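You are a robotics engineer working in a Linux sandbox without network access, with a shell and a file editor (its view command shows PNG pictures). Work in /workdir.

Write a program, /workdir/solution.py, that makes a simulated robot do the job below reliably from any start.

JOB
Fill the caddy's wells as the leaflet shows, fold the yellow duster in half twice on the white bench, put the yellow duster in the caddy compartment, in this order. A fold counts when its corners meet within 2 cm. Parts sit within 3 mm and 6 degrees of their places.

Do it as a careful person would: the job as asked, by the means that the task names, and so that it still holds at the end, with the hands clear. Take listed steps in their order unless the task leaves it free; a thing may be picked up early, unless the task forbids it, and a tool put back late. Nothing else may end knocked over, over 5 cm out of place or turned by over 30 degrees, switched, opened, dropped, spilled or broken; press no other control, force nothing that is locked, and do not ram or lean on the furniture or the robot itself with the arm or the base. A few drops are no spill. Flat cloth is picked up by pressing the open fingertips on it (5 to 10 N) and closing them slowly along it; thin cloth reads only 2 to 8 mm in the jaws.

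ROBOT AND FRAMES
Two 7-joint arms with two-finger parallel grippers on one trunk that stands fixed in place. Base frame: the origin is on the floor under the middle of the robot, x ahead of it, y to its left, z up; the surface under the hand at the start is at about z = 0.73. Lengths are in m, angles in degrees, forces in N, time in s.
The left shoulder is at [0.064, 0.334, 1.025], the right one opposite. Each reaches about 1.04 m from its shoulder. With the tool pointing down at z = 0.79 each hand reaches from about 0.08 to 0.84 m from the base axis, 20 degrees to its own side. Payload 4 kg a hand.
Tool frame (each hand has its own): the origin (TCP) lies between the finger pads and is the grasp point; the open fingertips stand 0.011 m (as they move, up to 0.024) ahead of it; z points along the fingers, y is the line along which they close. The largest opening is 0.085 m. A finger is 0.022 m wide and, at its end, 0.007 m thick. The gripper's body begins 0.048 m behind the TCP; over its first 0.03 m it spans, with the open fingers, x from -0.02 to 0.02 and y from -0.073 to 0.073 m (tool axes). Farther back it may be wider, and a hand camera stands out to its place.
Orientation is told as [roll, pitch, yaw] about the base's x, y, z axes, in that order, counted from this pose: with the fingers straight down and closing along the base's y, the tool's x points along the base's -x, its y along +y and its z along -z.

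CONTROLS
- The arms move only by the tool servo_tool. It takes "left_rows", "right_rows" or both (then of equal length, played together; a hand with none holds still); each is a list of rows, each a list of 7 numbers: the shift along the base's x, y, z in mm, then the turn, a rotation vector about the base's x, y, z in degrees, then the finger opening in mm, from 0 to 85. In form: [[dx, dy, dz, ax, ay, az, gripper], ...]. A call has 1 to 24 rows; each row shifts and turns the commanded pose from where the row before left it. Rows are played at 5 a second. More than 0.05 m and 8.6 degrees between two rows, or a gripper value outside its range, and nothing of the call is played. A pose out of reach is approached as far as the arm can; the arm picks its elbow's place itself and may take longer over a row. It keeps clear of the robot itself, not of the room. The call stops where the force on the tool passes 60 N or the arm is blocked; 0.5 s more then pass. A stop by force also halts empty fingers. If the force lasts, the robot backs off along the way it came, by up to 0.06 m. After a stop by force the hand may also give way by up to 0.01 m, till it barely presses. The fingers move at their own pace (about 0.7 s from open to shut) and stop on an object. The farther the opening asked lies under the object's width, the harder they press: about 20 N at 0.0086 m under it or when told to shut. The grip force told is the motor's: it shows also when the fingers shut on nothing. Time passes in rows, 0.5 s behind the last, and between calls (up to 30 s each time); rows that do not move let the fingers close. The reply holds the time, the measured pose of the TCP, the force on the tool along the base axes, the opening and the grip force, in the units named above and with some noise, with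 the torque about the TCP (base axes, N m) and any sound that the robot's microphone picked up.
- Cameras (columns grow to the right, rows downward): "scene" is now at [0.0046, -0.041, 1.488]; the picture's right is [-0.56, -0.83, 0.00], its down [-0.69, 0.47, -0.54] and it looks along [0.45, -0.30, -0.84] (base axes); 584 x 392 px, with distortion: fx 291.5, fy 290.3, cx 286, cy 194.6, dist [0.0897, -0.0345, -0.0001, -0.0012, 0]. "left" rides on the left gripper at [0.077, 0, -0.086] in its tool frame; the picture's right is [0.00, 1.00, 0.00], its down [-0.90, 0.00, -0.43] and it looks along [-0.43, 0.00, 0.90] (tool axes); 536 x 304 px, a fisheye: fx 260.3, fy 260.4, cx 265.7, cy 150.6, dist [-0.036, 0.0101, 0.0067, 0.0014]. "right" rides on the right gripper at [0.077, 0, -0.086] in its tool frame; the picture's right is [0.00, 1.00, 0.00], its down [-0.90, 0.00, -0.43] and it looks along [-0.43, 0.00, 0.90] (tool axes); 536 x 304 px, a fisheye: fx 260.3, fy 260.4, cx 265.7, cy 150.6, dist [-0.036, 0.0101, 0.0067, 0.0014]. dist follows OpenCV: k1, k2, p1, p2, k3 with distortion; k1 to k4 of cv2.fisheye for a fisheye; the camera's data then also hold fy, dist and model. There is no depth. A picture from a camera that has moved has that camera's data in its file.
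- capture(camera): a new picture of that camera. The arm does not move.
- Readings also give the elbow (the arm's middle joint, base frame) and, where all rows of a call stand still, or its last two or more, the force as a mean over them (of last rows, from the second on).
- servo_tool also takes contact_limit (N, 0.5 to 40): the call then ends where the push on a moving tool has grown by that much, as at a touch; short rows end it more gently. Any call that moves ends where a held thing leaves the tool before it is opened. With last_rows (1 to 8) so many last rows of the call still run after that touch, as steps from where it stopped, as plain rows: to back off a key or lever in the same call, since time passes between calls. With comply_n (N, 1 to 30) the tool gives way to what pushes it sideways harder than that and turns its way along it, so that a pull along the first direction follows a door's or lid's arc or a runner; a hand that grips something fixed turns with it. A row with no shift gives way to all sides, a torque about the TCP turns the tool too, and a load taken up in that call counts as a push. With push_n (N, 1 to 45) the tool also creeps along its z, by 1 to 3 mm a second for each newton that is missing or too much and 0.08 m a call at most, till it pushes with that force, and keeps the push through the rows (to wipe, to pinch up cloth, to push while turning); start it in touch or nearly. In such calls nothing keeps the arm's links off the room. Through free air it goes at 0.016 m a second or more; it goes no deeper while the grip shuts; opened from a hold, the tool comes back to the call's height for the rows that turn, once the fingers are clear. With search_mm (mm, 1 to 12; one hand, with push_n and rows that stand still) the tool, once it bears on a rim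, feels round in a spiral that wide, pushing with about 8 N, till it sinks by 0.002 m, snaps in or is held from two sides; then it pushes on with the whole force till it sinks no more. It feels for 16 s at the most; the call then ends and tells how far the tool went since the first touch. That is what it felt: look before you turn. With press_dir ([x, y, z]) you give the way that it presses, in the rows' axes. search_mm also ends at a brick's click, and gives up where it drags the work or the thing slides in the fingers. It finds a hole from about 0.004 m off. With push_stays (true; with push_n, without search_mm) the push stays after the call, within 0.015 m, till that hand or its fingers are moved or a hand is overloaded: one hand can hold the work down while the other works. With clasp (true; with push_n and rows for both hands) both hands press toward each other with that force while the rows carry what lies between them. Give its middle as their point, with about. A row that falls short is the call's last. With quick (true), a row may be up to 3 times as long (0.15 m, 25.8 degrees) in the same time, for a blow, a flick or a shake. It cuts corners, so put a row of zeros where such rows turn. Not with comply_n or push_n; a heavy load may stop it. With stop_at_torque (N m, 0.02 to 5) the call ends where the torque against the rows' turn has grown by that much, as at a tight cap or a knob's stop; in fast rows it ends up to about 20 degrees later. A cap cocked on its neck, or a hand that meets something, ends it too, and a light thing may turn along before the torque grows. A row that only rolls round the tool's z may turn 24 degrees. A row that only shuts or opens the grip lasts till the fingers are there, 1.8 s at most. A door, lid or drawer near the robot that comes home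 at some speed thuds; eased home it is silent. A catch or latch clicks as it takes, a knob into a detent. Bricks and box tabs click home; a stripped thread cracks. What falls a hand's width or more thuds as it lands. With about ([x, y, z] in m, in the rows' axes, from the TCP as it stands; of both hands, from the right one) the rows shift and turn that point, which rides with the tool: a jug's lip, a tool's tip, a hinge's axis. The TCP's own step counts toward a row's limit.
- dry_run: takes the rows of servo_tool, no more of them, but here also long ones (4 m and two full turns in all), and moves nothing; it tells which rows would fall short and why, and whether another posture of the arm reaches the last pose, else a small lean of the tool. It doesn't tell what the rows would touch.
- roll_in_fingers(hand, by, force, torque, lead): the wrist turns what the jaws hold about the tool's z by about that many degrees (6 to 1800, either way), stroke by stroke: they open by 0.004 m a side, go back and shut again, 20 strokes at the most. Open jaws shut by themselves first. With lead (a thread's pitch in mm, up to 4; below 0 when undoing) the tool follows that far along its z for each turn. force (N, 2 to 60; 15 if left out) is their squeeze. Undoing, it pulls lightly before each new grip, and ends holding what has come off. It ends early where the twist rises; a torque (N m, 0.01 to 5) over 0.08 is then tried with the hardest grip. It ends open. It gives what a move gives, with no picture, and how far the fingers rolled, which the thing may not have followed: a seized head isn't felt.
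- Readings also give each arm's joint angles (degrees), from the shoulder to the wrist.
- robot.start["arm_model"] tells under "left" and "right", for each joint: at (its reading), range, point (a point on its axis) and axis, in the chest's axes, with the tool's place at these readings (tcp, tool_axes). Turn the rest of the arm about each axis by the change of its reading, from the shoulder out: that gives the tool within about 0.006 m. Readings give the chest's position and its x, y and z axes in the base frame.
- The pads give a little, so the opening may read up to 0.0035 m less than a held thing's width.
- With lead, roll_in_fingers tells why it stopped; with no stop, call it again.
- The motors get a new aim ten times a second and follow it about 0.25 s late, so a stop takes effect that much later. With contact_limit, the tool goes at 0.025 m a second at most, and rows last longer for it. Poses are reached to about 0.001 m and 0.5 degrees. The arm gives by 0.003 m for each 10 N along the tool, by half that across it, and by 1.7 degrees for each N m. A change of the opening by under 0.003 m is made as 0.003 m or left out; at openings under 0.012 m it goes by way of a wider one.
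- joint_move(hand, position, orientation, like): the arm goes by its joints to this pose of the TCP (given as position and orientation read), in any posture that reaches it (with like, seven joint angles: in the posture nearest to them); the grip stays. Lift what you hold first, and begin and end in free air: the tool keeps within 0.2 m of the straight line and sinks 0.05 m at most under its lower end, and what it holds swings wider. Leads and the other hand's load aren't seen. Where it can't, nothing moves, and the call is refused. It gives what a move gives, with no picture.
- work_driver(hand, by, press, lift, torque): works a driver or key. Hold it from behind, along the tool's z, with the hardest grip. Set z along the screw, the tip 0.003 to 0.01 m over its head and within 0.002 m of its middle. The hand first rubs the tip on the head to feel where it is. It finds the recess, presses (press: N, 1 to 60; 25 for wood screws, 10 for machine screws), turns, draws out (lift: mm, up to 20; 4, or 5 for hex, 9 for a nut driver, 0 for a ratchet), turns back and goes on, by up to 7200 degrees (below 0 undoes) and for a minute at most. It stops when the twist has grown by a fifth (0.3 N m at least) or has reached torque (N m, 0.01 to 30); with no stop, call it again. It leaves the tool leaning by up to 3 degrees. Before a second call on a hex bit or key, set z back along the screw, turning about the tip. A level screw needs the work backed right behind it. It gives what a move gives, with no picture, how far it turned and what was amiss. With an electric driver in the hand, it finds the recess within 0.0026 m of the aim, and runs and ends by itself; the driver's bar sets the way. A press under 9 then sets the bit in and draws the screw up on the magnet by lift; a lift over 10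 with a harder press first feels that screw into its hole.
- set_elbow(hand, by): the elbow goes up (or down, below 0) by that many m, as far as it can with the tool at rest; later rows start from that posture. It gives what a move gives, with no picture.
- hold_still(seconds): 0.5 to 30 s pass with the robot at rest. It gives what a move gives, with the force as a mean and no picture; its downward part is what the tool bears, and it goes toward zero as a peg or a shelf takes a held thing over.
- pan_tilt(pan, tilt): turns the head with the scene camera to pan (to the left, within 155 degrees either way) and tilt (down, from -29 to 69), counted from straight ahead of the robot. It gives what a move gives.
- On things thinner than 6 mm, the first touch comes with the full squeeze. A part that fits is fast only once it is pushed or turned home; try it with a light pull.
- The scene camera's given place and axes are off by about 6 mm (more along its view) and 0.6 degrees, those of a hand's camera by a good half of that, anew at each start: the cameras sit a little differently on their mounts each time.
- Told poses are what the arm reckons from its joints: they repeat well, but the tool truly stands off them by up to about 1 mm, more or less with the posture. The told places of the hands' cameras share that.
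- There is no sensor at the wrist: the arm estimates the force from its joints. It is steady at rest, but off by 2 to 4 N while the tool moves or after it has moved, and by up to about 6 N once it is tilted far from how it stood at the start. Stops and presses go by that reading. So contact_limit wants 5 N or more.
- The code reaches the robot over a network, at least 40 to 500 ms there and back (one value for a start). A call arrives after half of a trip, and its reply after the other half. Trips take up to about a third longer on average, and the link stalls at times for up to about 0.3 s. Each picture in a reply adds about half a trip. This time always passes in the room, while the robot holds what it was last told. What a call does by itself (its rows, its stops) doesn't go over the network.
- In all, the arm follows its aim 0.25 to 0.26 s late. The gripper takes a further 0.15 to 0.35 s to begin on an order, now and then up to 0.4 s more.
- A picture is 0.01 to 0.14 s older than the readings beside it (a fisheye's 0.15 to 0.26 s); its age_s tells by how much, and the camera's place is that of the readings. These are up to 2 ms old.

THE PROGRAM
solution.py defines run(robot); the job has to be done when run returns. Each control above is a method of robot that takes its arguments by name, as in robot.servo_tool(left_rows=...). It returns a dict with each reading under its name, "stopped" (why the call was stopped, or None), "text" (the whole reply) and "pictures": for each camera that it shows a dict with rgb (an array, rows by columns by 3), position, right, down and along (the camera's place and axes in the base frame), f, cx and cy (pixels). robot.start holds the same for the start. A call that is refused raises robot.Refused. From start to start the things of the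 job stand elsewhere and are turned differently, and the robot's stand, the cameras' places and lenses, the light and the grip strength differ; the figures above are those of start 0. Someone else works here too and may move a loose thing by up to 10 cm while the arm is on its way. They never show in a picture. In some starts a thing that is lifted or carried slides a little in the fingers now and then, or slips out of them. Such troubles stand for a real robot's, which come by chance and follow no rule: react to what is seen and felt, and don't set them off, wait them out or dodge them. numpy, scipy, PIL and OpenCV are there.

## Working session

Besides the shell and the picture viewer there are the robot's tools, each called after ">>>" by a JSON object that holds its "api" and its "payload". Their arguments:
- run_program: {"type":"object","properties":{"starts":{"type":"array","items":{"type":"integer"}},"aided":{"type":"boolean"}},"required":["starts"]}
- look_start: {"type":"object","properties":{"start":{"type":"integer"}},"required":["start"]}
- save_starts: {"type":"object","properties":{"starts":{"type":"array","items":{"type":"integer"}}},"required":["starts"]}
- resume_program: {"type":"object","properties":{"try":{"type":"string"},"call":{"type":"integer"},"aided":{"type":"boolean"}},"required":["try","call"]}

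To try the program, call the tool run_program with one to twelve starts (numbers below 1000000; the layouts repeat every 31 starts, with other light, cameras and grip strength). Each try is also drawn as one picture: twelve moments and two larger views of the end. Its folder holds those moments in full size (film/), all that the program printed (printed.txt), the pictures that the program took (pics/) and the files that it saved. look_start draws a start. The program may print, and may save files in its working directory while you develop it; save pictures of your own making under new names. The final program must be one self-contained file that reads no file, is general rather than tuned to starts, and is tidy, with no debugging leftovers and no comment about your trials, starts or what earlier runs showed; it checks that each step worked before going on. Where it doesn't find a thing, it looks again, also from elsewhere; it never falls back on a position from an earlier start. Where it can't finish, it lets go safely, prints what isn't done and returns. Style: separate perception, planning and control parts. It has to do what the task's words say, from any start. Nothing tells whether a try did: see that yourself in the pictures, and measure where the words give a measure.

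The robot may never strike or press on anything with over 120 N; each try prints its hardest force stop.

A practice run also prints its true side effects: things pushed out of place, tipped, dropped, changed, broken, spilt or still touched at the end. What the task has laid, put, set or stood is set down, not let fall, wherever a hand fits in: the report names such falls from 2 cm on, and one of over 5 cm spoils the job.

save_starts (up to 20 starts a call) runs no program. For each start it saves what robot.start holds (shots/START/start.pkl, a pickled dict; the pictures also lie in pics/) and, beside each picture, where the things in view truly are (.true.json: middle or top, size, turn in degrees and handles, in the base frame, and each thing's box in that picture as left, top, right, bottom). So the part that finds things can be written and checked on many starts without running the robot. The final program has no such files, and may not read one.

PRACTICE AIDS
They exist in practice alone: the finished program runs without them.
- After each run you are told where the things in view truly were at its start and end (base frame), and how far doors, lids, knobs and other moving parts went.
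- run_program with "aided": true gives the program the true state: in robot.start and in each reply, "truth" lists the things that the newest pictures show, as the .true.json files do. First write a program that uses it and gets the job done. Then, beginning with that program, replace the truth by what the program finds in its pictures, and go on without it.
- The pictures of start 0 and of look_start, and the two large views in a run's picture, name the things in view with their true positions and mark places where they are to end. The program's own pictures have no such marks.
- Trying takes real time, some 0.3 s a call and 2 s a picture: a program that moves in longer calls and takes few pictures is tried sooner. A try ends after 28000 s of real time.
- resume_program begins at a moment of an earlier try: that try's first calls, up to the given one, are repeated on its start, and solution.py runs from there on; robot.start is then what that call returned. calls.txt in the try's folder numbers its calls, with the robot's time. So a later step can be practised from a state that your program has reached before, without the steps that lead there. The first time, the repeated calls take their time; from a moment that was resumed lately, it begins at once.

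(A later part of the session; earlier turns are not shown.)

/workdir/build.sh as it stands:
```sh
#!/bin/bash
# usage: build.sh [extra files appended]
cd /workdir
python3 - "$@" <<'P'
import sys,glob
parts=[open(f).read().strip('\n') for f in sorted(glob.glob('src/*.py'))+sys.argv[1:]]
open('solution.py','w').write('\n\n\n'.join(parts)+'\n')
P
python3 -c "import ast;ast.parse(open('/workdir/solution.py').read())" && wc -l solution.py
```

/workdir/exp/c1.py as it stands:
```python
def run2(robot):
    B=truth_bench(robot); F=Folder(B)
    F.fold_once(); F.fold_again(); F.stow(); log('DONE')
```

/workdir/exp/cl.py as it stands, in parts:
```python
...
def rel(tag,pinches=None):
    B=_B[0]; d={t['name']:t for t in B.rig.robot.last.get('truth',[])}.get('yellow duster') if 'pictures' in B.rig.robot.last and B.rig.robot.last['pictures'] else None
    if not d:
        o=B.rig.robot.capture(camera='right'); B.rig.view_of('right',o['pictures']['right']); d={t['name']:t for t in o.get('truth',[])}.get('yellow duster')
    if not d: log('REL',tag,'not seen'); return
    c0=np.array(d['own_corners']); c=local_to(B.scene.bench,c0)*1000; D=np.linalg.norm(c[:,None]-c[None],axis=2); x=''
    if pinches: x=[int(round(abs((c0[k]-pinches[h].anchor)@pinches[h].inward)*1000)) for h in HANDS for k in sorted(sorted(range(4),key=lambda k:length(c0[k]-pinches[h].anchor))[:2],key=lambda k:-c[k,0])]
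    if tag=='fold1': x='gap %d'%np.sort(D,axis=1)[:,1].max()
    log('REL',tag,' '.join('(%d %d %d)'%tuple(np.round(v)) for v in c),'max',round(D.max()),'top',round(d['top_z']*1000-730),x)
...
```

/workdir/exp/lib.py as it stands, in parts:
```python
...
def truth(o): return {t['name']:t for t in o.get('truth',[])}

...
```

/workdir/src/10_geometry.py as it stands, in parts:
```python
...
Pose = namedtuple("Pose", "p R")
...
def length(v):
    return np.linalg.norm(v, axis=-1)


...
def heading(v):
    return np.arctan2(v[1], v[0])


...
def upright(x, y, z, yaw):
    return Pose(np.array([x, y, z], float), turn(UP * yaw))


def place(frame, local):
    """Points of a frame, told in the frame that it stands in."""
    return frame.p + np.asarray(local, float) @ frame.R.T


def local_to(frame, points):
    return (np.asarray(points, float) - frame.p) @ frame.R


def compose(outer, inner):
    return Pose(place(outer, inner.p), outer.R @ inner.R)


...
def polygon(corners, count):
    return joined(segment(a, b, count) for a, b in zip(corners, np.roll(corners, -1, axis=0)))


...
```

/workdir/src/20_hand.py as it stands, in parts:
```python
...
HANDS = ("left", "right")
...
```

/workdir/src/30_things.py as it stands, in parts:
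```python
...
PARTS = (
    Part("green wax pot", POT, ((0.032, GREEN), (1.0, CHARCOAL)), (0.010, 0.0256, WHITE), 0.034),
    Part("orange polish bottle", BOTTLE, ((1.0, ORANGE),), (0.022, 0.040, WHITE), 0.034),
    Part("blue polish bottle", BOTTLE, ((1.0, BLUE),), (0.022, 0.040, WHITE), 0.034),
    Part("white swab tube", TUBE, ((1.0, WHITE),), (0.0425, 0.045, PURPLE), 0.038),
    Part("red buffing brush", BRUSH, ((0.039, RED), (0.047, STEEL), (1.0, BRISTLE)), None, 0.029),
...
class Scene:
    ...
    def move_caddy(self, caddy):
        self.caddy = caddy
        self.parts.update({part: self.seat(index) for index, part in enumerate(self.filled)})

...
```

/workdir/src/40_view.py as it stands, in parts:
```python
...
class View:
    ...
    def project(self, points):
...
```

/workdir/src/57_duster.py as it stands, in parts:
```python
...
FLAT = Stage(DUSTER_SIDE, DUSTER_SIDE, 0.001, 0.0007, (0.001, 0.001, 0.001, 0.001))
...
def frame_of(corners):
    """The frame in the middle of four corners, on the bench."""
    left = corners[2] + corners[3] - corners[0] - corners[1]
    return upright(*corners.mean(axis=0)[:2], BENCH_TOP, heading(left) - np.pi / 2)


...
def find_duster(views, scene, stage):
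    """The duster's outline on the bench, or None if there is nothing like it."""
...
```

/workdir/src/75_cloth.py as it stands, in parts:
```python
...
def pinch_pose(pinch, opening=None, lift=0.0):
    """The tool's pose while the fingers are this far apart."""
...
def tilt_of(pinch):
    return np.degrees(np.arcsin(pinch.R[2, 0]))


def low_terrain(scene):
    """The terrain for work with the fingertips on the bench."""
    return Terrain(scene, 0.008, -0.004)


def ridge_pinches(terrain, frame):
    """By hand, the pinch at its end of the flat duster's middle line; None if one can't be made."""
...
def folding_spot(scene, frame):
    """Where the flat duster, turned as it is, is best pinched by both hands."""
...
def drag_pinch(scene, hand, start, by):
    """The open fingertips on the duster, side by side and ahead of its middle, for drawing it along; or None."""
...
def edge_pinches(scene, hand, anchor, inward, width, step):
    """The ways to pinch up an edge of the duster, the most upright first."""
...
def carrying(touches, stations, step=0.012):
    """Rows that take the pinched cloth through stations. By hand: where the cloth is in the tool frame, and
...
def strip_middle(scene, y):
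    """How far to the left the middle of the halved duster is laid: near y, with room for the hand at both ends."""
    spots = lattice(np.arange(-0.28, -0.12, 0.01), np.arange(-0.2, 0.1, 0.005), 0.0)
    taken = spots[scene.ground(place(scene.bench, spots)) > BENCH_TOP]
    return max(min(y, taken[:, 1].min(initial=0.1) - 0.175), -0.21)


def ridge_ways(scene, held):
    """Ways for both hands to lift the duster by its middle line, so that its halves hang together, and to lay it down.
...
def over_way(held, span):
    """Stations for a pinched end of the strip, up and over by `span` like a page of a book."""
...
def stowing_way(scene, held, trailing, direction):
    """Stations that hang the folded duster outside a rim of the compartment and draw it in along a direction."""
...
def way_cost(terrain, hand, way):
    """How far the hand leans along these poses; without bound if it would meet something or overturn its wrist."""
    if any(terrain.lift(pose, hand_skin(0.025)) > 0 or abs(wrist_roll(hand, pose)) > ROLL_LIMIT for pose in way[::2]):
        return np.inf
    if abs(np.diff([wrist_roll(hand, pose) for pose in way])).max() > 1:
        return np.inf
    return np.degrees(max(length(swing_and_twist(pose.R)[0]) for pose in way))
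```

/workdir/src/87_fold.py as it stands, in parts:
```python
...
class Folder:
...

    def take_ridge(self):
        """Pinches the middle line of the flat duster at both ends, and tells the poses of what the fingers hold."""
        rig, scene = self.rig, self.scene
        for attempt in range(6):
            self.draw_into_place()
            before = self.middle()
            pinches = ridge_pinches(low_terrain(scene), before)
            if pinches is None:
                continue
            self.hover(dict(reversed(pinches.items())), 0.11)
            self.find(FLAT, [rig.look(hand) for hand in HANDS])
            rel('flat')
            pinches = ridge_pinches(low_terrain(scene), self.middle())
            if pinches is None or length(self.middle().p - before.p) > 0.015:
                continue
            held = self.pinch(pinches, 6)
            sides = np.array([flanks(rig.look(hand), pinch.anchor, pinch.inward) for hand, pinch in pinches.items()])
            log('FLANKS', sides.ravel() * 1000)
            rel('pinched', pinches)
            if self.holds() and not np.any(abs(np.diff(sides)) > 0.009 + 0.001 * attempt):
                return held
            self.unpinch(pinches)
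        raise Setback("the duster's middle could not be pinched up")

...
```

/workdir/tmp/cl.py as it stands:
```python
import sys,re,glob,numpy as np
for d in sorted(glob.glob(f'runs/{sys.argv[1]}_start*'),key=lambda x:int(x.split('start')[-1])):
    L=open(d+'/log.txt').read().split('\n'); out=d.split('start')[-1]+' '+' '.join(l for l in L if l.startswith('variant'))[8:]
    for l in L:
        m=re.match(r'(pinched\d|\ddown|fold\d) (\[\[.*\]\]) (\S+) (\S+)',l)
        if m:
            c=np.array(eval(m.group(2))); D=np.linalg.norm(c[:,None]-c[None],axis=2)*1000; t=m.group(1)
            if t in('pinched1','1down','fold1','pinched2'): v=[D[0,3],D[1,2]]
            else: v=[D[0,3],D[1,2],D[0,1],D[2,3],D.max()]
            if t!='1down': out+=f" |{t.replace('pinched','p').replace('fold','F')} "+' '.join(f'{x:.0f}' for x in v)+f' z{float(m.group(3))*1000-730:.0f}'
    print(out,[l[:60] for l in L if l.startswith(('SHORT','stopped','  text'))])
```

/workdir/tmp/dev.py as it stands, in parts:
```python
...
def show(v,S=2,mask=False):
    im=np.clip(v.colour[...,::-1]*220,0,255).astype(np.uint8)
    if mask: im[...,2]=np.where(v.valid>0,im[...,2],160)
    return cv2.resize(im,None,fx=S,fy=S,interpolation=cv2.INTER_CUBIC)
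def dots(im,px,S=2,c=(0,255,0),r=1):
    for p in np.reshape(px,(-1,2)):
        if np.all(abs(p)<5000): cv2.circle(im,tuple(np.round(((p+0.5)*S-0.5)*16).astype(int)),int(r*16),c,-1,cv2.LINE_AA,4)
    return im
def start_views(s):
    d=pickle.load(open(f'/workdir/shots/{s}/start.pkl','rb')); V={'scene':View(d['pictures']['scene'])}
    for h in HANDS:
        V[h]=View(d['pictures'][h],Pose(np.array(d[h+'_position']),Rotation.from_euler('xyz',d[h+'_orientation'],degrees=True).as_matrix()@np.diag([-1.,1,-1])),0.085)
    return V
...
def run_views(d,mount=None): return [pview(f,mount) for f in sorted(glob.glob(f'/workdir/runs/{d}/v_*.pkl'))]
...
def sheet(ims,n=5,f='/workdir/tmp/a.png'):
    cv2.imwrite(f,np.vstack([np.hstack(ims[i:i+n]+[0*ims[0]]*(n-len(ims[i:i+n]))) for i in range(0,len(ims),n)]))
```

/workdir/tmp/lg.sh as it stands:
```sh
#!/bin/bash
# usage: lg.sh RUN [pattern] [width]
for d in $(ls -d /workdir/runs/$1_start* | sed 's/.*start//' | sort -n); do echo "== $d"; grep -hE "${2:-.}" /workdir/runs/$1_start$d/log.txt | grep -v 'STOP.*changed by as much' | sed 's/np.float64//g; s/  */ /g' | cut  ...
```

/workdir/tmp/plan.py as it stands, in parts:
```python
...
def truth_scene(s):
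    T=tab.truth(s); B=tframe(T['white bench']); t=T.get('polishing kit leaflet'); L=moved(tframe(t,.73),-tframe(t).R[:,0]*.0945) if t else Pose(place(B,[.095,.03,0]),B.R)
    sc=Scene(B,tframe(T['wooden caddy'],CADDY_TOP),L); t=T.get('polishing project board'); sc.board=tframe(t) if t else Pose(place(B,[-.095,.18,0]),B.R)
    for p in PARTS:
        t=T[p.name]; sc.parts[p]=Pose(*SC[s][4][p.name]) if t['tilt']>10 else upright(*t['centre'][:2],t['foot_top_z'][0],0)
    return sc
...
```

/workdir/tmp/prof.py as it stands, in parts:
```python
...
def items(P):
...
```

```bash
cd /workdir && cat > tmp/t5.py <<'E'
from plan import *
for s in range(31):
    t0=time.time()
    sc=truth_scene(s); sc.filled=list(PARTS); sc.move_caddy(sc.caddy); T=low_terrain(sc); B=sc.bench; ahead,left=B.R.T[:2]
    V=list(start_views(s).values()); sh=find_duster(V,sc,FLAT)
    d=np.array(tab.truth(s)['yellow duster']['own_corners']); c=local_to(B,d)
    yaw=(heading(c[0]-c[1])+np.pi/4)%(np.pi/2)-np.pi/4
    f0=compose(B,upright(*c.mean(0)[:2],0,yaw)); o=[s,sh and (int(length(frame_of(sh.corners).p-f0.p)*1000),round(float(sh.share),2))]
    sp=folding_spot(sc,f0); g=drag_pinch(sc,'right',f0.p,sp.p-f0.p); P=ridge_pinches(T,sp)
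    o+=[(local_to(B,sp.p)[:2]*1000).round(),g and round(tilt_of(g)),[round(tilt_of(p)) for p in P.values()]]
    held={h:Pose(p.anchor,p.R) for h,p in P.items()}; touch={h:local_to(pinch_pose(p,0.),p.anchor) for h,p in P.items()}
    W=[carrying(touch,st) for st in ridge_ways(sc,held)]
    o+=[[np.round(way_cost(T,h,W[k][h])).tolist() for h in HANDS] for k in (0,2)]
    y=strip_middle(sc,local_to(B,sp.p)[1]); o.append(round(y*1000)); h='right'
    def cost(p): 
        way=over_way(Pose(p.anchor,p.R),left*0.18); return way_cost(T,h,carrying({h:local_to(pinch_pose(p,0.),p.anchor)},{h:way})[h])
    o.append([(round(tilt_of(p)),np.round(cost(p)).tolist()) for p in edge_pinches(sc,h,place(B,[-0.205,y-0.125+0.036,0.002]),left,0.048,0.002)])
    def cost(p): return [np.round(way_cost(T,h,carrying({h:local_to(pinch_pose(p,0.),p.anchor)},{h:stowing_way(sc,Pose(p.anchor,p.R),left,v)},0.025)[h])).tolist() for v in np.outer([1,-1],sc.caddy.R[:,1])]
    o.append([(round(tilt_of(p)),cost(p)) for p in edge_pinches(sc,h,place(B,[-0.205,y+0.04,0.004]),left,0.056,0.003)])
    print(*o,round(time.time()-t0,1))
E
python3 tmp/t5.py 2>&1 | sed 's/np.float64//g'
```

```text
0 (8, 0.6) [-160.  -90.] 12 [11, 9] [15.0, 9.0] [29.0, 9.0] -125 [(0, 17.0), (0, inf)] [(0, [inf, 14.0]), (0, [inf, inf])] 0.9
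1 (11, 0.38) [-170. -170.] 0 [23, 9] [29.0, 9.0] [40.0, 9.0] -205 [(0, 14.0), (0, inf)] [(0, [14.0, inf]), (0, [inf, 14.0])] 0.8
2 (12, 0.43) [ -90. -120.] 0 [9, 9] [9.0, 9.0] [26.0, 9.0] -120 [(0, 15.0), (0, inf)] [(0, [inf, 14.0]), (0, [inf, inf])] 0.7
3 (4, 0.48) [-170. -120.] 0 [9, 10] [9.0, 12.0] [26.0, 12.0] -125 [(4, 16.0), (-4, inf)] [(0, [inf, 14.0]), (0, [inf, inf])] 0.9
4 (5, 0.46) [-110. -180.] 0 [9, 9] [9.0, 9.0] [26.0, 9.0] -180 [(0, 15.0), (0, inf)] [(0, [inf, 14.0]), (0, [14.0, inf])] 0.7
5 (8, 0.57) [-150. -180.] 0 [9, 9] [17.0, 11.0] [29.0, 11.0] -210 [(8, 17.0), (-8, 17.0)] [(0, [14.0, 14.0]), (0, [inf, 14.0])] 0.8
6 (6, 0.51) [-120. -160.] 0 [9, 9] [9.0, 9.0] [26.0, 9.0] -160 [(0, 15.0), (0, inf)] [(0, [14.0, 14.0]), (0, [14.0, inf])] 0.7
7 (7, 0.57) [-100. -100.] 0 [9, 9] [9.0, 10.0] [26.0, 10.0] -100 [(0, 15.0), (0, inf)] [(0, [inf, 14.0]), (0, [inf, inf])] 0.8
8 (2, 0.48) [-110. -150.] 6 [9, 9] [9.0, 9.0] [26.0, 9.0] -160 [(0, 15.0), (0, inf)] [(0, [inf, 14.0]), (0, [inf, inf])] 0.7
9 (5, 0.36) [-170. -130.] -12 [9, 9] [9.0, 9.0] [26.0, 9.0] -130 [(0, 18.0), (0, inf)] [(-5, [inf, 15.0]), (5, [inf, inf])] 0.8
10 (8, 0.38) [-160. -160.] 0 [9, 9] [9.0, 9.0] [26.0, 9.0] -160 [(0, 15.0), (0, inf)] [(0, [14.0, inf]), (0, [inf, inf])] 0.7
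11 (5, 0.55) [-120. -120.] 0 [9, 9] [9.0, 9.0] [26.0, 9.0] -130 [(0, 15.0), (0, inf)] [(0, [inf, 14.0]), (0, [14.0, inf])] 0.7
12 (8, 0.45) [-170. -120.] 9 [14, 9] [15.0, 9.0] [30.0, 9.0] -125 [(0, 17.0), (0, inf)] [(0, [inf, 14.0]), (0, [inf, inf])] 0.8
13 (2, 0.6) [ -90. -110.] 0 [9, 9] [14.0, 9.0] [27.0, 9.0] -135 [(0, 15.0), (0, 15.0)] [(0, [inf, 14.0]), (0, [inf, inf])] 0.7
14 (9, 0.38) [ -90. -100.] 0 [9, 9] [12.0, 9.0] [27.0, 9.0] -120 [(0, 15.0), (0, 15.0)] [(0, [inf, 14.0]), (0, [inf, inf])] 0.8
15 (11, 0.29) [-170. -120.] 15 [9, 9] [9.0, 9.0] [26.0, 9.0] -125 [(0, 18.0), (0, inf)] [(-5, [inf, 15.0]), (5, [inf, inf])] 0.8
16 (5, 0.36) [-170. -130.] 0 [9, 9] [9.0, 10.0] [26.0, 10.0] -130 [(0, 15.0), (0, inf)] [(0, [inf, 14.0]), (0, [14.0, inf])] 0.9
17 (6, 0.58) [-170. -140.] 0 [18, 9] [19.0, 9.0] [33.0, 9.0] -145 [(0, 16.0), (0, inf)] [(0, [inf, 14.0]), (0, [inf, inf])] 0.8
18 (1, 0.43) [ -90. -120.] 0 [9, 9] [9.0, 9.0] [26.0, 9.0] -120 [(0, 15.0), (0, inf)] [(0, [inf, 14.0]), (0, [inf, inf])] 0.7
19 (7, 0.58) [-140. -170.] 0 [9, 9] [17.0, 11.0] [29.0, 11.0] -210 [(8, 17.0), (-8, 17.0)] [(0, [14.0, inf]), (0, [inf, inf])] 0.8
20 (4, 0.6) [-100. -100.] 0 [9, 9] [9.0, 9.0] [26.0, 9.0] -100 [(0, 15.0), (0, 15.0)] [(0, [inf, 14.0]), (0, [inf, inf])] 0.9
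21 (4, 0.69) [ -90. -120.] 0 [9, 9] [9.0, 9.0] [26.0, 9.0] -120 [(0, 15.0), (0, inf)] [(0, [inf, 14.0]), (0, [inf, inf])] 0.7
22 (4, 0.49) [-110. -160.] 0 [9, 9] [9.0, 9.0] [26.0, 9.0] -160 [(0, 15.0), (0, inf)] [(0, [inf, 14.0]), (0, [inf, inf])] 0.7
23 (1, 0.48) [ -90. -120.] 0 [9, 9] [9.0, 9.0] [26.0, 9.0] -120 [(0, 15.0), (0, inf)] [(0, [inf, 14.0]), (0, [inf, inf])] 0.7
24 (7, 0.48) [-110. -150.] 0 [9, 9] [9.0, 9.0] [26.0, 9.0] -150 [(0, 15.0), (0, inf)] [(0, [14.0, 14.0]), (0, [14.0, inf])] 0.7
25 (7, 0.53) [-160. -100.] 9 [10, 9] [15.0, 9.0] [29.0, 9.0] -125 [(0, 17.0), (0, inf)] [(0, [inf, 14.0]), (0, [inf, inf])] 0.8
26 (4, 0.66) [-150. -120.] 0 [9, 9] [9.0, 10.0] [26.0, 10.0] -120 [(0, 15.0), (0, inf)] [(0, [inf, 14.0]), (0, [inf, inf])] 1.0
27 (4, 0.26) [-170. -120.] 15 [9, 9] [9.0, 9.0] [26.0, 9.0] -125 [(0, 18.0), (0, inf)] [(-5, [inf, 15.0]), (5, [inf, inf])] 0.9
28 (0, 0.47) [-110. -120.] 0 [9, 9] [9.0, 9.0] [26.0, 9.0] -120 [(0, 15.0), (0, inf)] [(0, [14.0, 14.0]), (0, [inf, inf])] 0.8
29 (4, 0.35) [-110. -170.] 0 [9, 9] [9.0, 9.0] [26.0, 9.0] -170 [(0, 15.0), (0, inf)] [(0, [inf, 14.0]), (0, [inf, inf])] 0.8
30 (7, 0.36) [-170. -120.] 15 [9, 9] [9.0, 9.0] [26.0, 9.0] -125 [(0, 18.0), (0, inf)] [(-5, [inf, 15.0]), (5, [inf, inf])] 0.8
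```

```bash
cd /workdir; timeout 250 python3 tmp/fake.py 2 2>&1 | tail -12 | cut -c1-400
```

```text
   0.0 EXC Traceback (most recent call last): |   File "/workdir/solution.py", line 2249, in run |     try: (globals().get('run2') or _run)(_Spy(robot)) |          ~~~~~~~~~~~~~~~~~~~~~~~~~~~~~~~^^^^^^^^^^^^^ |   File "/workdir/solution.py", line 2279, in run2 |     B=truth_bench(robot); F=Folder(B) |   File "/workdir/solution.py", line 2271, in truth_bench |     t=T['white bench']; S.bench=uprigh
   0.0 END cpu 1
```

>>> {"api": "run_program", "payload": {"starts": [0,1,9,2,3,5,13,24], "aided": true}}

```text
start 0: the program ran to its end; ended at 79 s after 51 calls; force stops 0; side effects: none; picture: runs/027_start0/film.png
truly, at the start (base frame, m): wooden caddy middle [0.359, -0.197, 0.752], turned -90.0 degrees; green wax pot middle [0.449, -0.031, 0.752], turned -7.0 degrees; orange polish bottle middle [0.666, -0.066, 0.768], turned 56.0 degrees; blue polish bottle middle [0.438, -0.352, 0.768], turned -85.0 degrees; white swab tube middle [0.556, -0.043, 0.764], turned -9.0 degrees; red buffing brush middle [0.605, -0.049, 0.766], turned -137.0 degrees; yellow duster middle [0.426, -0.558, 0.73], its own corners [[0.309, -0.417, 0.731], [0.285, -0.665, 0.731], [0.535, -0.692, 0.731], [0.559, -0.444, 0.731]], 100% lying open; white bench top [0.497, -0.377, 0.73], turned -90.0 degrees; caddy compartment top [0.333, -0.197, 0.745], turned -90.0 degrees; polishing project board middle [0.402, -0.197, 0.734], turned -90.0 degrees; polishing kit leaflet middle [0.686, -0.347, 0.863], turned -90.0 degrees; primer can middle [0.717, -0.677, 0.809], turned -105.0 degrees
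truly, at the end (base frame, m): wooden caddy middle [0.359, -0.197, 0.752], turned -90.0 degrees; green wax pot middle [0.449, -0.031, 0.752], turned -7.0 degrees; orange polish bottle middle [0.666, -0.066, 0.768], turned 56.0 degrees; blue polish bottle middle [0.438, -0.352, 0.768], turned -85.0 degrees; white swab tube middle [0.556, -0.043, 0.764], turned -9.0 degrees; red buffing brush middle [0.605, -0.049, 0.766], turned -137.0 degrees; yellow duster middle [0.426, -0.558, 0.73], its own corners [[0.309, -0.417, 0.731], [0.285, -0.665, 0.731], [0.535, -0.692, 0.731], [0.559, -0.444, 0.731]], 100% lying open; white bench top [0.497, -0.377, 0.73], turned -90.0 degrees; caddy compartment top [0.333, -0.197, 0.745], turned -90.0 degrees; polishing project board middle [0.402, -0.197, 0.734], turned -90.0 degrees; primer can middle [0.717, -0.677, 0.809], turned -105.0 degrees; polishing kit leaflet middle [0.686, -0.347, 0.863], turned -90.0 degrees

start 1: the program ran to its end; ended at 84 s after 49 calls; force stops 0; side effects: none; picture: runs/027_start1/film.png
truly, at the start (base frame, m): wooden caddy middle [0.352, -0.287, 0.752], turned 88.0 degrees; green wax pot middle [0.541, -0.376, 0.752], turned 41.0 degrees; orange polish bottle middle [0.411, -0.096, 0.777], turned -179.0 degrees; blue polish bottle middle [0.642, -0.033, 0.768], turned 83.0 degrees; white swab tube middle [0.521, -0.048, 0.764], turned -32.0 degrees; red buffing brush middle [0.354, -0.093, 0.775], turned -44.0 degrees; yellow duster middle [0.419, -0.504, 0.73], its own corners [[0.291, -0.373, 0.731], [0.286, -0.622, 0.731], [0.539, -0.629, 0.731], [0.543, -0.38, 0.73]], 100% lying open; white bench top [0.497, -0.377, 0.73], turned -90.0 degrees; caddy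 compartment top [0.378, -0.288, 0.745], turned 88.0 degrees; polishing project board middle [0.385, -0.198, 0.734], turned -88.0 degrees; light switch rocker middle [0.784, -0.2, 1.193], turned to 7.0 degrees (shut -7.0, open 7.0); primer can middle [0.717, -0.677, 0.809], turned -105.0 degrees; polishing kit leaflet middle [0.686, -0.347, 0.863], turned -90.0 degrees; door lever middle [0.822, 0.161, 1.021], turned to -0.0 degrees (shut 0.0, open 40.0)
truly, at the end (base frame, m): wooden caddy middle [0.352, -0.287, 0.752], turned 88.0 degrees; green wax pot middle [0.541, -0.376, 0.752], turned 41.0 degrees; orange polish bottle middle [0.411, -0.096, 0.777], turned -179.0 degrees; blue polish bottle middle [0.642, -0.033, 0.768], turned 83.0 degrees; white swab tube middle [0.521, -0.048, 0.764], turned -32.0 degrees; red buffing brush middle [0.354, -0.093, 0.775], turned -44.0 degrees; yellow duster middle [0.419, -0.504, 0.73], its own corners [[0.291, -0.373, 0.731], [0.286, -0.622, 0.731], [0.539, -0.629, 0.731], [0.543, -0.38, 0.73]], 100% lying open; white bench top [0.497, -0.377, 0.73], turned -90.0 degrees; caddy compartment top [0.378, -0.288, 0.745], turned 88.0 degrees; polishing project board middle [0.385, -0.198, 0.734], turned -88.0 degrees; polishing kit leaflet middle [0.686, -0.347, 0.863], turned -90.0 degrees; primer can middle [0.717, -0.677, 0.809], turned -105.0 degrees
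truly, parts that move: light switch rocker turns from -7 (shut) to 7 (open) degrees: 7 at the start, 7 to 7 on the way, 7 at the end; door lever turns from 0 (shut) to 40 (open) degrees: -0 at the start, -0 to -0 on the way, -0 at the end

start 9: the program ran to its end; ended at 88 s after 54 calls; force stops 0; side effects: none; picture: runs/027_start9/film.png
truly, at the start (base frame, m): wooden caddy middle [0.359, -0.147, 0.752], turned -90.0 degrees; green wax pot middle [0.631, -0.03, 0.752], turned 121.0 degrees; orange polish bottle middle [0.544, -0.193, 0.777], turned -107.0 degrees; blue polish bottle middle [0.548, -0.304, 0.768], turned 176.0 degrees; white swab tube middle [0.49, -0.303, 0.764], turned 134.0 degrees; red buffing brush middle [0.547, 0.034, 0.766], turned 18.0 degrees; yellow duster middle [0.434, -0.493, 0.73], its own corners [[0.301, -0.368, 0.731], [0.306, -0.617, 0.731], [0.558, -0.614, 0.731], [0.553, -0.365, 0.731]], 100% lying open; white bench top [0.497, -0.327, 0.73], turned -90.0 degrees; caddy compartment top [0.333, -0.147, 0.745], turned -90.0 degrees; primer can middle [0.717, -0.627, 0.809], turned -105.0 degrees; polishing project board middle [0.402, -0.147, 0.734], turned -90.0 degrees; polishing kit leaflet middle [0.686, -0.297, 0.863], turned -90.0 degrees; silicone tub middle [0.697, -0.807, 0.78], turned -76.0 degrees
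truly, at the end (base frame, m): wooden caddy middle [0.359, -0.147, 0.752], turned -90.0 degrees; green wax pot middle [0.631, -0.03, 0.752], turned 121.0 degrees; orange polish bottle middle [0.544, -0.193, 0.777], turned -107.0 degrees; blue polish bottle middle [0.548, -0.304, 0.768], turned 176.0 degrees; white swab tube middle [0.49, -0.303, 0.764], turned 134.0 degrees; red buffing brush middle [0.547, 0.034, 0.766], turned 18.0 degrees; yellow duster middle [0.327, -0.456, 0.73], its own corners [[0.196, -0.33, 0.731], [0.198, -0.577, 0.731], [0.45, -0.578, 0.731], [0.447, -0.329, 0.731]], 100% lying open; white bench top [0.497, -0.327, 0.73], turned -90.0 degrees; caddy compartment top [0.333, -0.147, 0.745], turned -90.0 degrees; polishing project board middle [0.402, -0.147, 0.734], turned -90.0 degrees

start 2: the program ran to its end; ended at 81 s after 53 calls; force stops 0; side effects: none; picture: runs/027_start2/film.png
truly, at the start (base frame, m): wooden caddy middle [0.429, 0.079, 0.752], turned -45.0 degrees; green wax pot middle [0.595, 0.13, 0.761], turned 44.0 degrees; orange polish bottle middle [0.691, 0.091, 0.769], turned 111.0 degrees; blue polish bottle middle [0.387, 0.252, 0.768], turned -53.0 degrees; white swab tube middle [0.528, 0.381, 0.764], turned 61.0 degrees; red buffing brush middle [0.641, 0.055, 0.766], turned 117.0 degrees; yellow duster middle [0.687, -0.095, 0.73], its own corners [[0.504, -0.093, 0.731], [0.678, -0.273, 0.731], [0.861, -0.099, 0.731], [0.688, 0.08, 0.73]], 100% lying open; white bench top [0.653, 0.049, 0.73], turned -45.0 degrees; caddy compartment top [0.41, 0.061, 0.745], turned -45.0 degrees; polishing project board middle [0.459, 0.11, 0.734], turned -45.0 degrees; polishing kit leaflet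 middle [0.766, 0.204, 0.863], turned -45.0 degrees; door lever middle [0.503, 0.66, 1.021], turned to -0.0 degrees (shut 0.0, open 40.0)
truly, at the end (base frame, m): wooden caddy middle [0.429, 0.079, 0.752], turned -45.0 degrees; green wax pot middle [0.595, 0.13, 0.761], turned 44.0 degrees; orange polish bottle middle [0.691, 0.09, 0.768], turned 111.0 degrees; blue polish bottle middle [0.387, 0.252, 0.768], turned -53.0 degrees; white swab tube middle [0.528, 0.381, 0.764], turned 61.0 degrees; red buffing brush middle [0.641, 0.055, 0.766], turned 117.0 degrees; yellow duster middle [0.683, -0.107, 0.73], its own corners [[0.5, -0.104, 0.731], [0.673, -0.284, 0.731], [0.856, -0.111, 0.731], [0.684, 0.069, 0.731]], 100% lying open; white bench top [0.653, 0.049, 0.73], turned -45.0 degrees; caddy compartment top [0.41, 0.061, 0.745], turned -45.0 degrees; door lever middle [0.503, 0.66, 1.021], turned to -0.0 degrees (shut 0.0, open 40.0); polishing project board middle [0.459, 0.11, 0.734], turned -45.0 degrees; polishing kit leaflet middle [0.766, 0.204, 0.863], turned -45.0 degrees; light switch rocker middle [0.731, 0.377, 1.193], turned to 7.0 degrees (shut -7.0, open 7.0); primer can middle [1.021, -0.007, 0.809], turned -60.0 degrees
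truly, parts that move: door lever turns from 0 (shut) to 40 (open) degrees: -0 at the start, -0 to -0 on the way, -0 at the end; light switch rocker turns from -7 (shut) to 7 (open) degrees: 7 at the start, 7 to 7 on the way, 7 at the end

start 3: the program ran to its end; ended at 104 s after 56 calls; force stops 0; side effects: none; picture: runs/027_start3/film.png
truly, at the start (base frame, m): wooden caddy middle [0.499, 0.15, 0.752], turned -45.0 degrees; green wax pot middle [0.642, 0.446, 0.752], turned -157.0 degrees; orange polish bottle middle [0.726, 0.141, 0.768], turned 148.0 degrees; blue polish bottle middle [0.539, 0.412, 0.768], turned 24.0 degrees; white swab tube middle [0.697, 0.222, 0.773], turned -72.0 degrees; red buffing brush middle [0.6, 0.298, 0.775], turned -128.0 degrees; yellow duster middle [0.758, -0.025, 0.73], its own corners [[0.575, -0.023, 0.731], [0.749, -0.202, 0.731], [0.932, -0.029, 0.731], [0.758, 0.151, 0.731]], 100% lying open; white bench top [0.724, 0.12, 0.73], turned -45.0 degrees; caddy compartment top [0.481, 0.132, 0.745], turned -45.0 degrees; polishing project board middle [0.53, 0.18, 0.734], turned -45.0 degrees; light switch rocker middle [0.802, 0.448, 1.193], turned to 7.0 degrees (shut -7.0, open 7.0); polishing kit leaflet middle [0.836, 0.275, 0.863], turned -45.0 degrees; door lever middle [0.573, 0.731, 1.021], turned to -0.0 degrees (shut 0.0, open 40.0)
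truly, at the end (base frame, m): wooden caddy middle [0.499, 0.15, 0.752], turned -45.0 degrees; green wax pot middle [0.642, 0.446, 0.752], turned -157.0 degrees; orange polish bottle middle [0.726, 0.141, 0.768], turned 148.0 degrees; blue polish bottle middle [0.539, 0.412, 0.768], turned 24.0 degrees; white swab tube middle [0.697, 0.222, 0.773], turned -72.0 degrees; red buffing brush middle [0.6, 0.298, 0.775], turned -128.0 degrees; yellow duster middle [0.689, -0.085, 0.73], its own corners [[0.506, -0.083, 0.731], [0.679, -0.262, 0.731], [0.863, -0.089, 0.731], [0.69, 0.09, 0.731]], 100% lying open; white bench top [0.724, 0.12, 0.73], turned -45.0 degrees; caddy compartment top [0.481, 0.132, 0.745], turned -45.0 degrees; polishing project board middle [0.53, 0.18, 0.734], turned -45.0 degrees; polishing kit leaflet middle [0.836, 0.275, 0.863], turned -45.0 degrees
truly, parts that move: light switch rocker turns from -7 (shut) to 7 (open) degrees: 7 at the start, 7 to 7 on the way, 7 at the end; door lever turns from 0 (shut) to 40 (open) degrees: -0 at the start, -0 to -0 on the way, -0 at the end; door turns from 0 (shut) to 100 (open) degrees: 0 at the start, 0 to 0 on the way, 0 at the end

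start 5: the program ran to its end; ended at 101 s after 56 calls; force stops 0; side effects: none; picture: runs/027_start5/film.png
truly, at the start (base frame, m): wooden caddy middle [0.524, -0.027, 0.752], turned 52.0 degrees; green wax pot middle [0.4, 0.176, 0.761], turned -137.0 degrees; orange polish bottle middle [0.674, 0.102, 0.777], turned -123.0 degrees; blue polish bottle middle [0.454, 0.232, 0.777], turned -1.0 degrees; white swab tube middle [0.554, 0.341, 0.764], turned 157.0 degrees; red buffing brush middle [0.437, 0.125, 0.775], turned -113.0 degrees; yellow duster middle [0.723, -0.131, 0.73], its own corners [[0.54, -0.129, 0.731], [0.713, -0.308, 0.731], [0.897, -0.135, 0.731], [0.723, 0.045, 0.731]], 100% lying open; white bench top [0.689, 0.014, 0.73], turned -45.0 degrees; caddy compartment top [0.545, -0.043, 0.745], turned 52.0 degrees; light switch rocker middle [0.766, 0.342, 1.193], turned to 7.0 degrees (shut -7.0, open 7.0); polishing project board middle [0.479, 0.078, 0.734], turned -46.0 degrees; polishing kit leaflet middle [0.801, 0.169, 0.863], turned -45.0 degrees; door lever middle [0.538, 0.625, 1.021], turned to -0.0 degrees (shut 0.0, open 40.0)
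truly, at the end (base frame, m): wooden caddy middle [0.524, -0.027, 0.752], turned 52.0 degrees; green wax pot middle [0.4, 0.176, 0.761], turned -137.0 degrees; orange polish bottle middle [0.674, 0.102, 0.777], turned -123.0 degrees; blue polish bottle middle [0.454, 0.232, 0.777], turned -1.0 degrees; white swab tube middle [0.554, 0.341, 0.764], turned 157.0 degrees; red buffing brush middle [0.437, 0.125, 0.775], turned -113.0 degrees; yellow duster middle [0.706, -0.225, 0.73], its own corners [[0.523, -0.223, 0.731], [0.696, -0.403, 0.731], [0.879, -0.23, 0.731], [0.706, -0.05, 0.731]], 100% lying open; white bench top [0.689, 0.014, 0.73], turned -45.0 degrees; caddy compartment top [0.545, -0.043, 0.745], turned 52.0 degrees; polishing project board middle [0.479, 0.078, 0.734], turned -46.0 degrees; polishing kit leaflet middle [0.801, 0.169, 0.863], turned -45.0 degrees; primer can middle [1.056, -0.042, 0.809], turned -60.0 degrees
truly, parts that move: light switch rocker turns from -7 (shut) to 7 (open) degrees: 7 at the start, 7 to 7 on the way, 7 at the end; door lever turns from 0 (shut) to 40 (open) degrees: -0 at the start, -0 to -0 on the way, -0 at the end; door turns from 0 (shut) to 100 (open) degrees: 0 at the start, 0 to 0 on the way, 0 at the end

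start 13: the program ran to its end; ended at 94 s after 62 calls; force stops 0; side effects: none; picture: runs/027_start13/film.png
truly, at the start (base frame, m): wooden caddy middle [0.457, -0.042, 0.752], turned -37.0 degrees; green wax pot middle [0.618, 0.072, 0.761], turned 21.0 degrees; orange polish bottle middle [0.717, 0.004, 0.768], turned -50.0 degrees; blue polish bottle middle [0.511, 0.173, 0.777], turned -45.0 degrees; white swab tube middle [0.524, 0.262, 0.764], turned -98.0 degrees; red buffing brush middle [0.609, 0.258, 0.766], turned -169.0 degrees; yellow duster middle [0.74, -0.233, 0.73], its own corners [[0.558, -0.212, 0.731], [0.712, -0.408, 0.731], [0.912, -0.254, 0.731], [0.758, -0.058, 0.731]], 100% lying open; white bench top [0.689, -0.057, 0.73], turned -45.0 degrees; caddy compartment top [0.441, -0.063, 0.745], turned -37.0 degrees; polishing project board middle [0.494, 0.004, 0.734], turned -45.0 degrees; door lever middle [0.538, 0.554, 1.021], turned to -0.0 degrees (shut 0.0, open 40.0); polishing kit leaflet middle [0.801, 0.098, 0.863], turned -45.0 degrees
truly, at the end (base frame, m): wooden caddy middle [0.457, -0.042, 0.752], turned -37.0 degrees; green wax pot middle [0.618, 0.072, 0.761], turned 21.0 degrees; orange polish bottle middle [0.717, 0.004, 0.768], turned -50.0 degrees; blue polish bottle middle [0.511, 0.173, 0.777], turned -45.0 degrees; white swab tube middle [0.524, 0.262, 0.764], turned -98.0 degrees; red buffing brush middle [0.609, 0.258, 0.766], turned -169.0 degrees; yellow duster middle [0.704, -0.199, 0.73], its own corners [[0.522, -0.18, 0.731], [0.678, -0.375, 0.731], [0.876, -0.221, 0.731], [0.721, -0.025, 0.731]], 100% lying open; white bench top [0.689, -0.057, 0.73], turned -45.0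 degrees; caddy compartment top [0.441, -0.063, 0.745], turned -37.0 degrees; polishing project board middle [0.494, 0.004, 0.734], turned -45.0 degrees; polishing kit leaflet middle [0.801, 0.098, 0.863], turned -45.0 degrees; primer can middle [1.056, -0.113, 0.809], turned -60.0 degrees
truly, parts that move: door lever turns from 0 (shut) to 40 (open) degrees: -0 at the start, -0 to -0 on the way, -0 at the end

start 24: the program ran to its end; ended at 90 s after 57 calls; force stops 0; side effects: none; picture: runs/027_start24/film.png
truly, at the start (base frame, m): wooden caddy middle [0.407, 0.102, 0.752], turned -139.0 degrees; green wax pot middle [0.55, 0.368, 0.752], turned 159.0 degrees; orange polish bottle middle [0.668, 0.1, 0.768], turned -33.0 degrees; blue polish bottle middle [0.476, 0.279, 0.777], turned -45.0 degrees; white swab tube middle [0.596, 0.066, 0.773], turned -96.0 degrees; red buffing brush middle [0.558, 0.197, 0.775], turned -45.0 degrees; yellow duster middle [0.732, -0.14, 0.73], its own corners [[0.55, -0.158, 0.731], [0.742, -0.317, 0.731], [0.905, -0.125, 0.731], [0.713, 0.034, 0.731]], 100% lying open; white bench top [0.653, 0.049, 0.73], turned -45.0 degrees; caddy compartment top [0.39, 0.121, 0.745], turned -139.0 degrees; polishing project board middle [0.459, 0.11, 0.734], turned -45.0 degrees; polishing kit leaflet middle [0.766, 0.204, 0.863], turned -45.0 degrees; door lever middle [0.503, 0.66, 1.021], turned to -0.0 degrees (shut 0.0, open 40.0)
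truly, at the end (base frame, m): wooden caddy middle [0.407, 0.102, 0.752], turned -139.0 degrees; green wax pot middle [0.55, 0.368, 0.752], turned 159.0 degrees; orange polish bottle middle [0.668, 0.1, 0.768], turned -33.0 degrees; blue polish bottle middle [0.476, 0.279, 0.777], turned -45.0 degrees; white swab tube middle [0.596, 0.066, 0.773], turned -96.0 degrees; red buffing brush middle [0.558, 0.197, 0.775], turned -45.0 degrees; yellow duster middle [0.689, -0.156, 0.73], its own corners [[0.507, -0.174, 0.731], [0.699, -0.334, 0.731], [0.862, -0.141, 0.731], [0.671, 0.017, 0.731]], 100% lying open; white bench top [0.653, 0.049, 0.73], turned -45.0 degrees; caddy compartment top [0.39, 0.121, 0.745], turned -139.0 degrees; polishing project board middle [0.459, 0.11, 0.734], turned -45.0 degrees; polishing kit leaflet middle [0.766, 0.204, 0.863], turned -45.0 degrees; primer can middle [1.021, -0.007, 0.809], turned -60.0 degrees
truly, parts that move: door lever turns from 0 (shut) to 40 (open) degrees: -0 at the start, -0 to -0 on the way, -0 at the end
```

```bash
cd /workdir; tmp/lg.sh 027 "FIND|SPOT|HOVER|PRESS|DRAG|REL|SETB|STOP|SHORT" 130 | head -90
```

```text
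== 0
 52.8 FIND 1 ((0.49), (0.001), '(-210 -289) (38 -320) (69 -72) (-179 -41)')
 55.4 FIND 2 ((0.57), (0.003), '(-211 -288) (37 -321) (70 -73) (-178 -40)')
 55.4 SPOT (-71 -180) (-160 -100) inf 23.0
 65.7 FIND 1 ((0.45), (0.001), '(-210 -290) (38 -321) (69 -73) (-179 -42)')
 69.9 FIND 2 ((0.39), (0.003), '(-210 -290) (37 -321) (68 -73) (-179 -42)')
 72.6 FIND 3 ((0.38), (0.003), '(-210 -290) (37 -321) (68 -73) (-180 -42)')
 75.6 FIND 4 ((0.42), (0.001), '(-209 -290) (37 -320) (67 -71) (-180 -42)')
 79.1 FIND 5 ((0.41), (0.001), '(-209 -289) (37 -319) (67 -71) (-180 -42)')
 79.1 SETBACK the duster was not found lying as it should
== 1
 59.4 FIND 1 ((0.51), (0.001), '(-208 -247) (42 -259) (53 -9) (-196 3)')
 59.4 SPOT (-77 -128) (-170 -170) inf 33.0
 67.3 FIND 1 ((0.48), (0.0), '(-207 -245) (42 -257) (53 -7) (-196 4)')
 73.3 FIND 2 ((0.46), (0.002), '(-208 -245) (41 -258) (53 -8) (-196 4)')
 76.7 FIND 3 ((0.48), (0.002), '(-208 -245) (41 -258) (54 -8) (-196 5)')
 80.1 FIND 4 ((0.46), (0.002), '(-208 -245) (41 -258) (54 -8) (-196 5)')
 84.0 FIND 5 ((0.48), (0.001), '(-208 -245) (41 -257) (53 -7) (-197 5)')
 84.0 SETBACK the duster was not found lying as it should
== 2
 51.0 FIND 1 ((0.59), (0.001), '(-209 -243) (41 -256) (53 -7) (-197 5)')
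 51.0 SPOT (-78 -125) (-90 -130) inf 18.0
 57.5 FIND 1 ((0.6), (0.0), '(-205 -246) (44 -253) (51 -3) (-199 4)')
 62.5 HOVER [(0, array([0. , 1.1, 0.8]))]
 64.2 PRESS [((-2.6), array([-0.6, 0. , 5.9]))]
 65.4 DRAGGED [-0.4 3.5 4.1]
 72.0 FIND 1 ((0.48), (0.003), '(-217 -251) (33 -259) (41 -9) (-209 -1)')
 74.5 FIND 2 ((0.39), (0.003), '(-218 -250) (32 -260) (41 -11) (-209 -1)')
 77.5 FIND 3 ((0.42), (0.003), '(-219 -249) (30 -260) (41 -11) (-208 0)')
 80.7 FIND 4 ((0.44), (0.004), '(-219 -249) (29 -262) (42 -12) (-208 0)')
 80.7 SETBACK the duster was not found lying as it should
== 3
 57.3 FIND 1 ((0.58), (0.001), '(-209 -244) (41 -257) (54 -8) (-196 5)')
 57.3 SPOT (-78 -126) (-170 -120) inf 18.0
 64.2 FIND 1 ((0.52), (0.0), '(-209 -245) (41 -258) (53 -8) (-196 4)')
 70.2 HOVER [(0, array([ 0. , 0.9, -1.3]))]
 72.2 PRESS [((-1.5), array([-2. , -0.1, 6.5]))]
 75.5 DRAGGED [1.5 1.4 7.7]
 83.2 FIND 1 ((0.5), (0.001), '(-298 -240) (-48 -250) (-39 0) (-288 10)')
 83.2 REL dragged (-298 11 1) (-302 -238 1) (-49 -246 1) (-45 3 1) max 357 top 2 
 83.2 SPOT (-168 -120) (-170 -120) 19.0 19.0
 96.2 FIND 2 ((0.36), (0.001), '(-298 -239) (-49 -250) (-38 -1) (-288 10)')
 103.4 SHORT 56 [('right', array([ 0.6843, -0.0903, 0.895 ]), array([ 0.6758, -0.0698, 0.9 ]), array([ 18., 62., -6., 32., 2., 89.
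 103.4 SETBACK the right hand did not get there: the arm fell short
== 5
 53.5 FIND 1 ((0.53), (0.001), '(-209 -245) (41 -255) (51 -5) (-198 5)')
 53.5 SPOT (-79 -125) (-160 -180) inf 18.0
 60.7 FIND 1 ((0.51), (0.001), '(-209 -245) (40 -255) (51 -5) (-199 5)')
 66.2 HOVER [(0, array([-0.5, -0.6, 0.7]))]
 68.1 PRESS [((-2.0), array([-0.5, -1.8, 6.6]))]
 71.3 DRAGGED [0. 2.2 5.5]
 78.0 FIND 1 ((0.5), (0.003), '(-285 -302) (-36 -309) (-29 -59) (-279 -52)')
 78.0 REL dragged (-285 -50 1) (-290 -300 1) (-38 -307 1) (-33 -57 1) max 356 top 1 
 78.0 SPOT (-157 -181) (-160 -180) 18.0 18.0
 94.3 FIND 2 ((0.36), (0.003), '(-287 -299) (-37 -311) (-26 -62) (-276 -51)')
 100.9 SHORT 56 [('right', array([ 0.6999, -0.233 , 0.9069]), array([ 0.6915, -0.2107, 0.9 ]), array([ 3., 57., -10., 40., 3., 86.
 100.9 SETBACK the right hand did not get there: the arm fell short
== 9
 54.3 FIND 1 ((0.6), (0.003), '(-189 -292) (61 -295) (64 -45) (-186 -42)')
 54.3 SPOT (-62 -168) (-170 -130) 33.0 18.0
 60.7 FIND 1 ((0.62), (0.0), '(-188 -291) (62 -293) (64 -43) (-186 -42)')
 66.2 HOVER [(-12, array([ 0.7, -0.6, 1.7]))]
 68.0 PRESS [((-2.3), array([-0.5, -0.7, 7. ]))]
 71.7 DRAGGED [-0.7 -0.9 7. ]
 78.2 FIND 1 ((0.48), (0.004), '(-295 -254) (-45 -257) (-41 -7) (-292 -4)')
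 81.4 FIND 2 ((0.44), (0.005), '(-296 -253) (-46 -258) (-41 -8) (-291 -3)')
 84.6 FIND 3 ((0.45), (0.005), '(-296 -253) (-47 -258) (-41 -8) (-291 -3)')
 88.2 FIND 4 ((0.47), (0.002), '(-295 -253) (-47 -258) (-42 -8) (-291 -4)')
 88.2 SETBACK the duster was not found lying as it should
== 13
 52.8 FIND 1 ((0.51), (0.002), '(-228 -267) (19 -301) (53 -53) (-195 -19)')
 52.8 SPOT (-88 -160) (-90 -110) 32.0 18.0
 57.3 FIND 1 ((0.53), (0.001), '(-227 -267) (21 -299) (52 -51) (-196 -19)')
 62.4 HOVER [(0, array([-0.2, 0.6, -0.5]))]
 64.2 PRESS [((-2.5), array([-1.7, 0.1, 7. ]))]
 66.4 DRAGGED [ 2.7 -1.1 4.3]
 72.1 FIND 1 ((0.48), (0.002), '(-230 -217) (17 -252) (52 -4) (-196 30)')
 75.0 FIND 2 ((0.49), (0.002), '(-231 -216) (15 -253) (53 -6) (-195 31)')
 78.0 FIND 3 ((0.5), (0.002), '(-231 -216) (15 -253) (52 -6) (-195 31)')
 78.0 REL dragged (-205 31 1) (-233 -217 1) (16 -248 1) (45 0 1) max 356 top 1 
 78.0 SPOT (-90 -111) (-90 -110) 18.0 18.0
 88.5 FIND 2 ((0.35), (0.002), '(-231 -216) (16 -253) (52 -6) (-196 30)')
 94.4 SHORT 62 [('right', array([ 0.6979, -0.2069, 0.9027]), array([ 0.6899, -0.1849, 0.9 ]), array([ 4., 59., -13., 39., 5., 86.,
 94.4 SETBACK the right hand did not get there: the arm fell short
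== 24
 51.8 FIND 1 ((0.52), (0.002), '(-191 -324) (58 -304) (38 -55) (-211 -74)')
 51.8 SPOT (-77 -189) (-120 -170) 29.0 18.0
 57.2 FIND 1 ((0.56), (0.0), '(-193 -322) (57 -305) (39 -56) (-210 -73)')
 62.3 HOVER [(0, array([ 1.9, 0.9, -1.4]))]
 64.1 PRESS [((-2.5), array([-0.5, 0.2, 6.7]))]
```

```bash
cd /workdir && cat > tmp/t6.py <<'E'
from plan import *
ims=[]
for s in (3,13):
    V=[v for v in run_views(f'027_start{s}') if 'find' in v.by or 'take_ridge' in v.by]
    for v in V[2:5] if s==3 else V[-4:-1]:
        c=np.array(v.truth['yellow duster']['own_corners']); im=show(v,2); dots(im,v.project(polygon(c,17)[0]),2,(0,0,255),1); dots(im,v.project(c),2,(255,0,0),2); cv2.putText(im,v.tag,(5,15),0,0.5,(0,0,255),1); ims.append(cv2.resize(im,(804,456),interpolation=cv2.INTER_AREA))
sheet(ims,2)
E
python3 tmp/t6.py; grep -h SHORT runs/027_start3/log.txt
```

```text
 103.4 SHORT 56 [('right', array([ 0.6843, -0.0903,  0.895 ]), array([ 0.6758, -0.0698,  0.9   ]), array([ 18.,  62.,  -6.,  32.,   2.,  89., -63.]))] time: 103.4 left_position: [0.6138, 0.001, 0.8796] left_orientation: [-2.1, 13.3, 131.8] left_ft_force: [-27.1, 13.9, 5.1] left_mean force: [-27.27, 13.86, 5.02] left_torque: [-2.21, -3.39, -0.48] lef
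```

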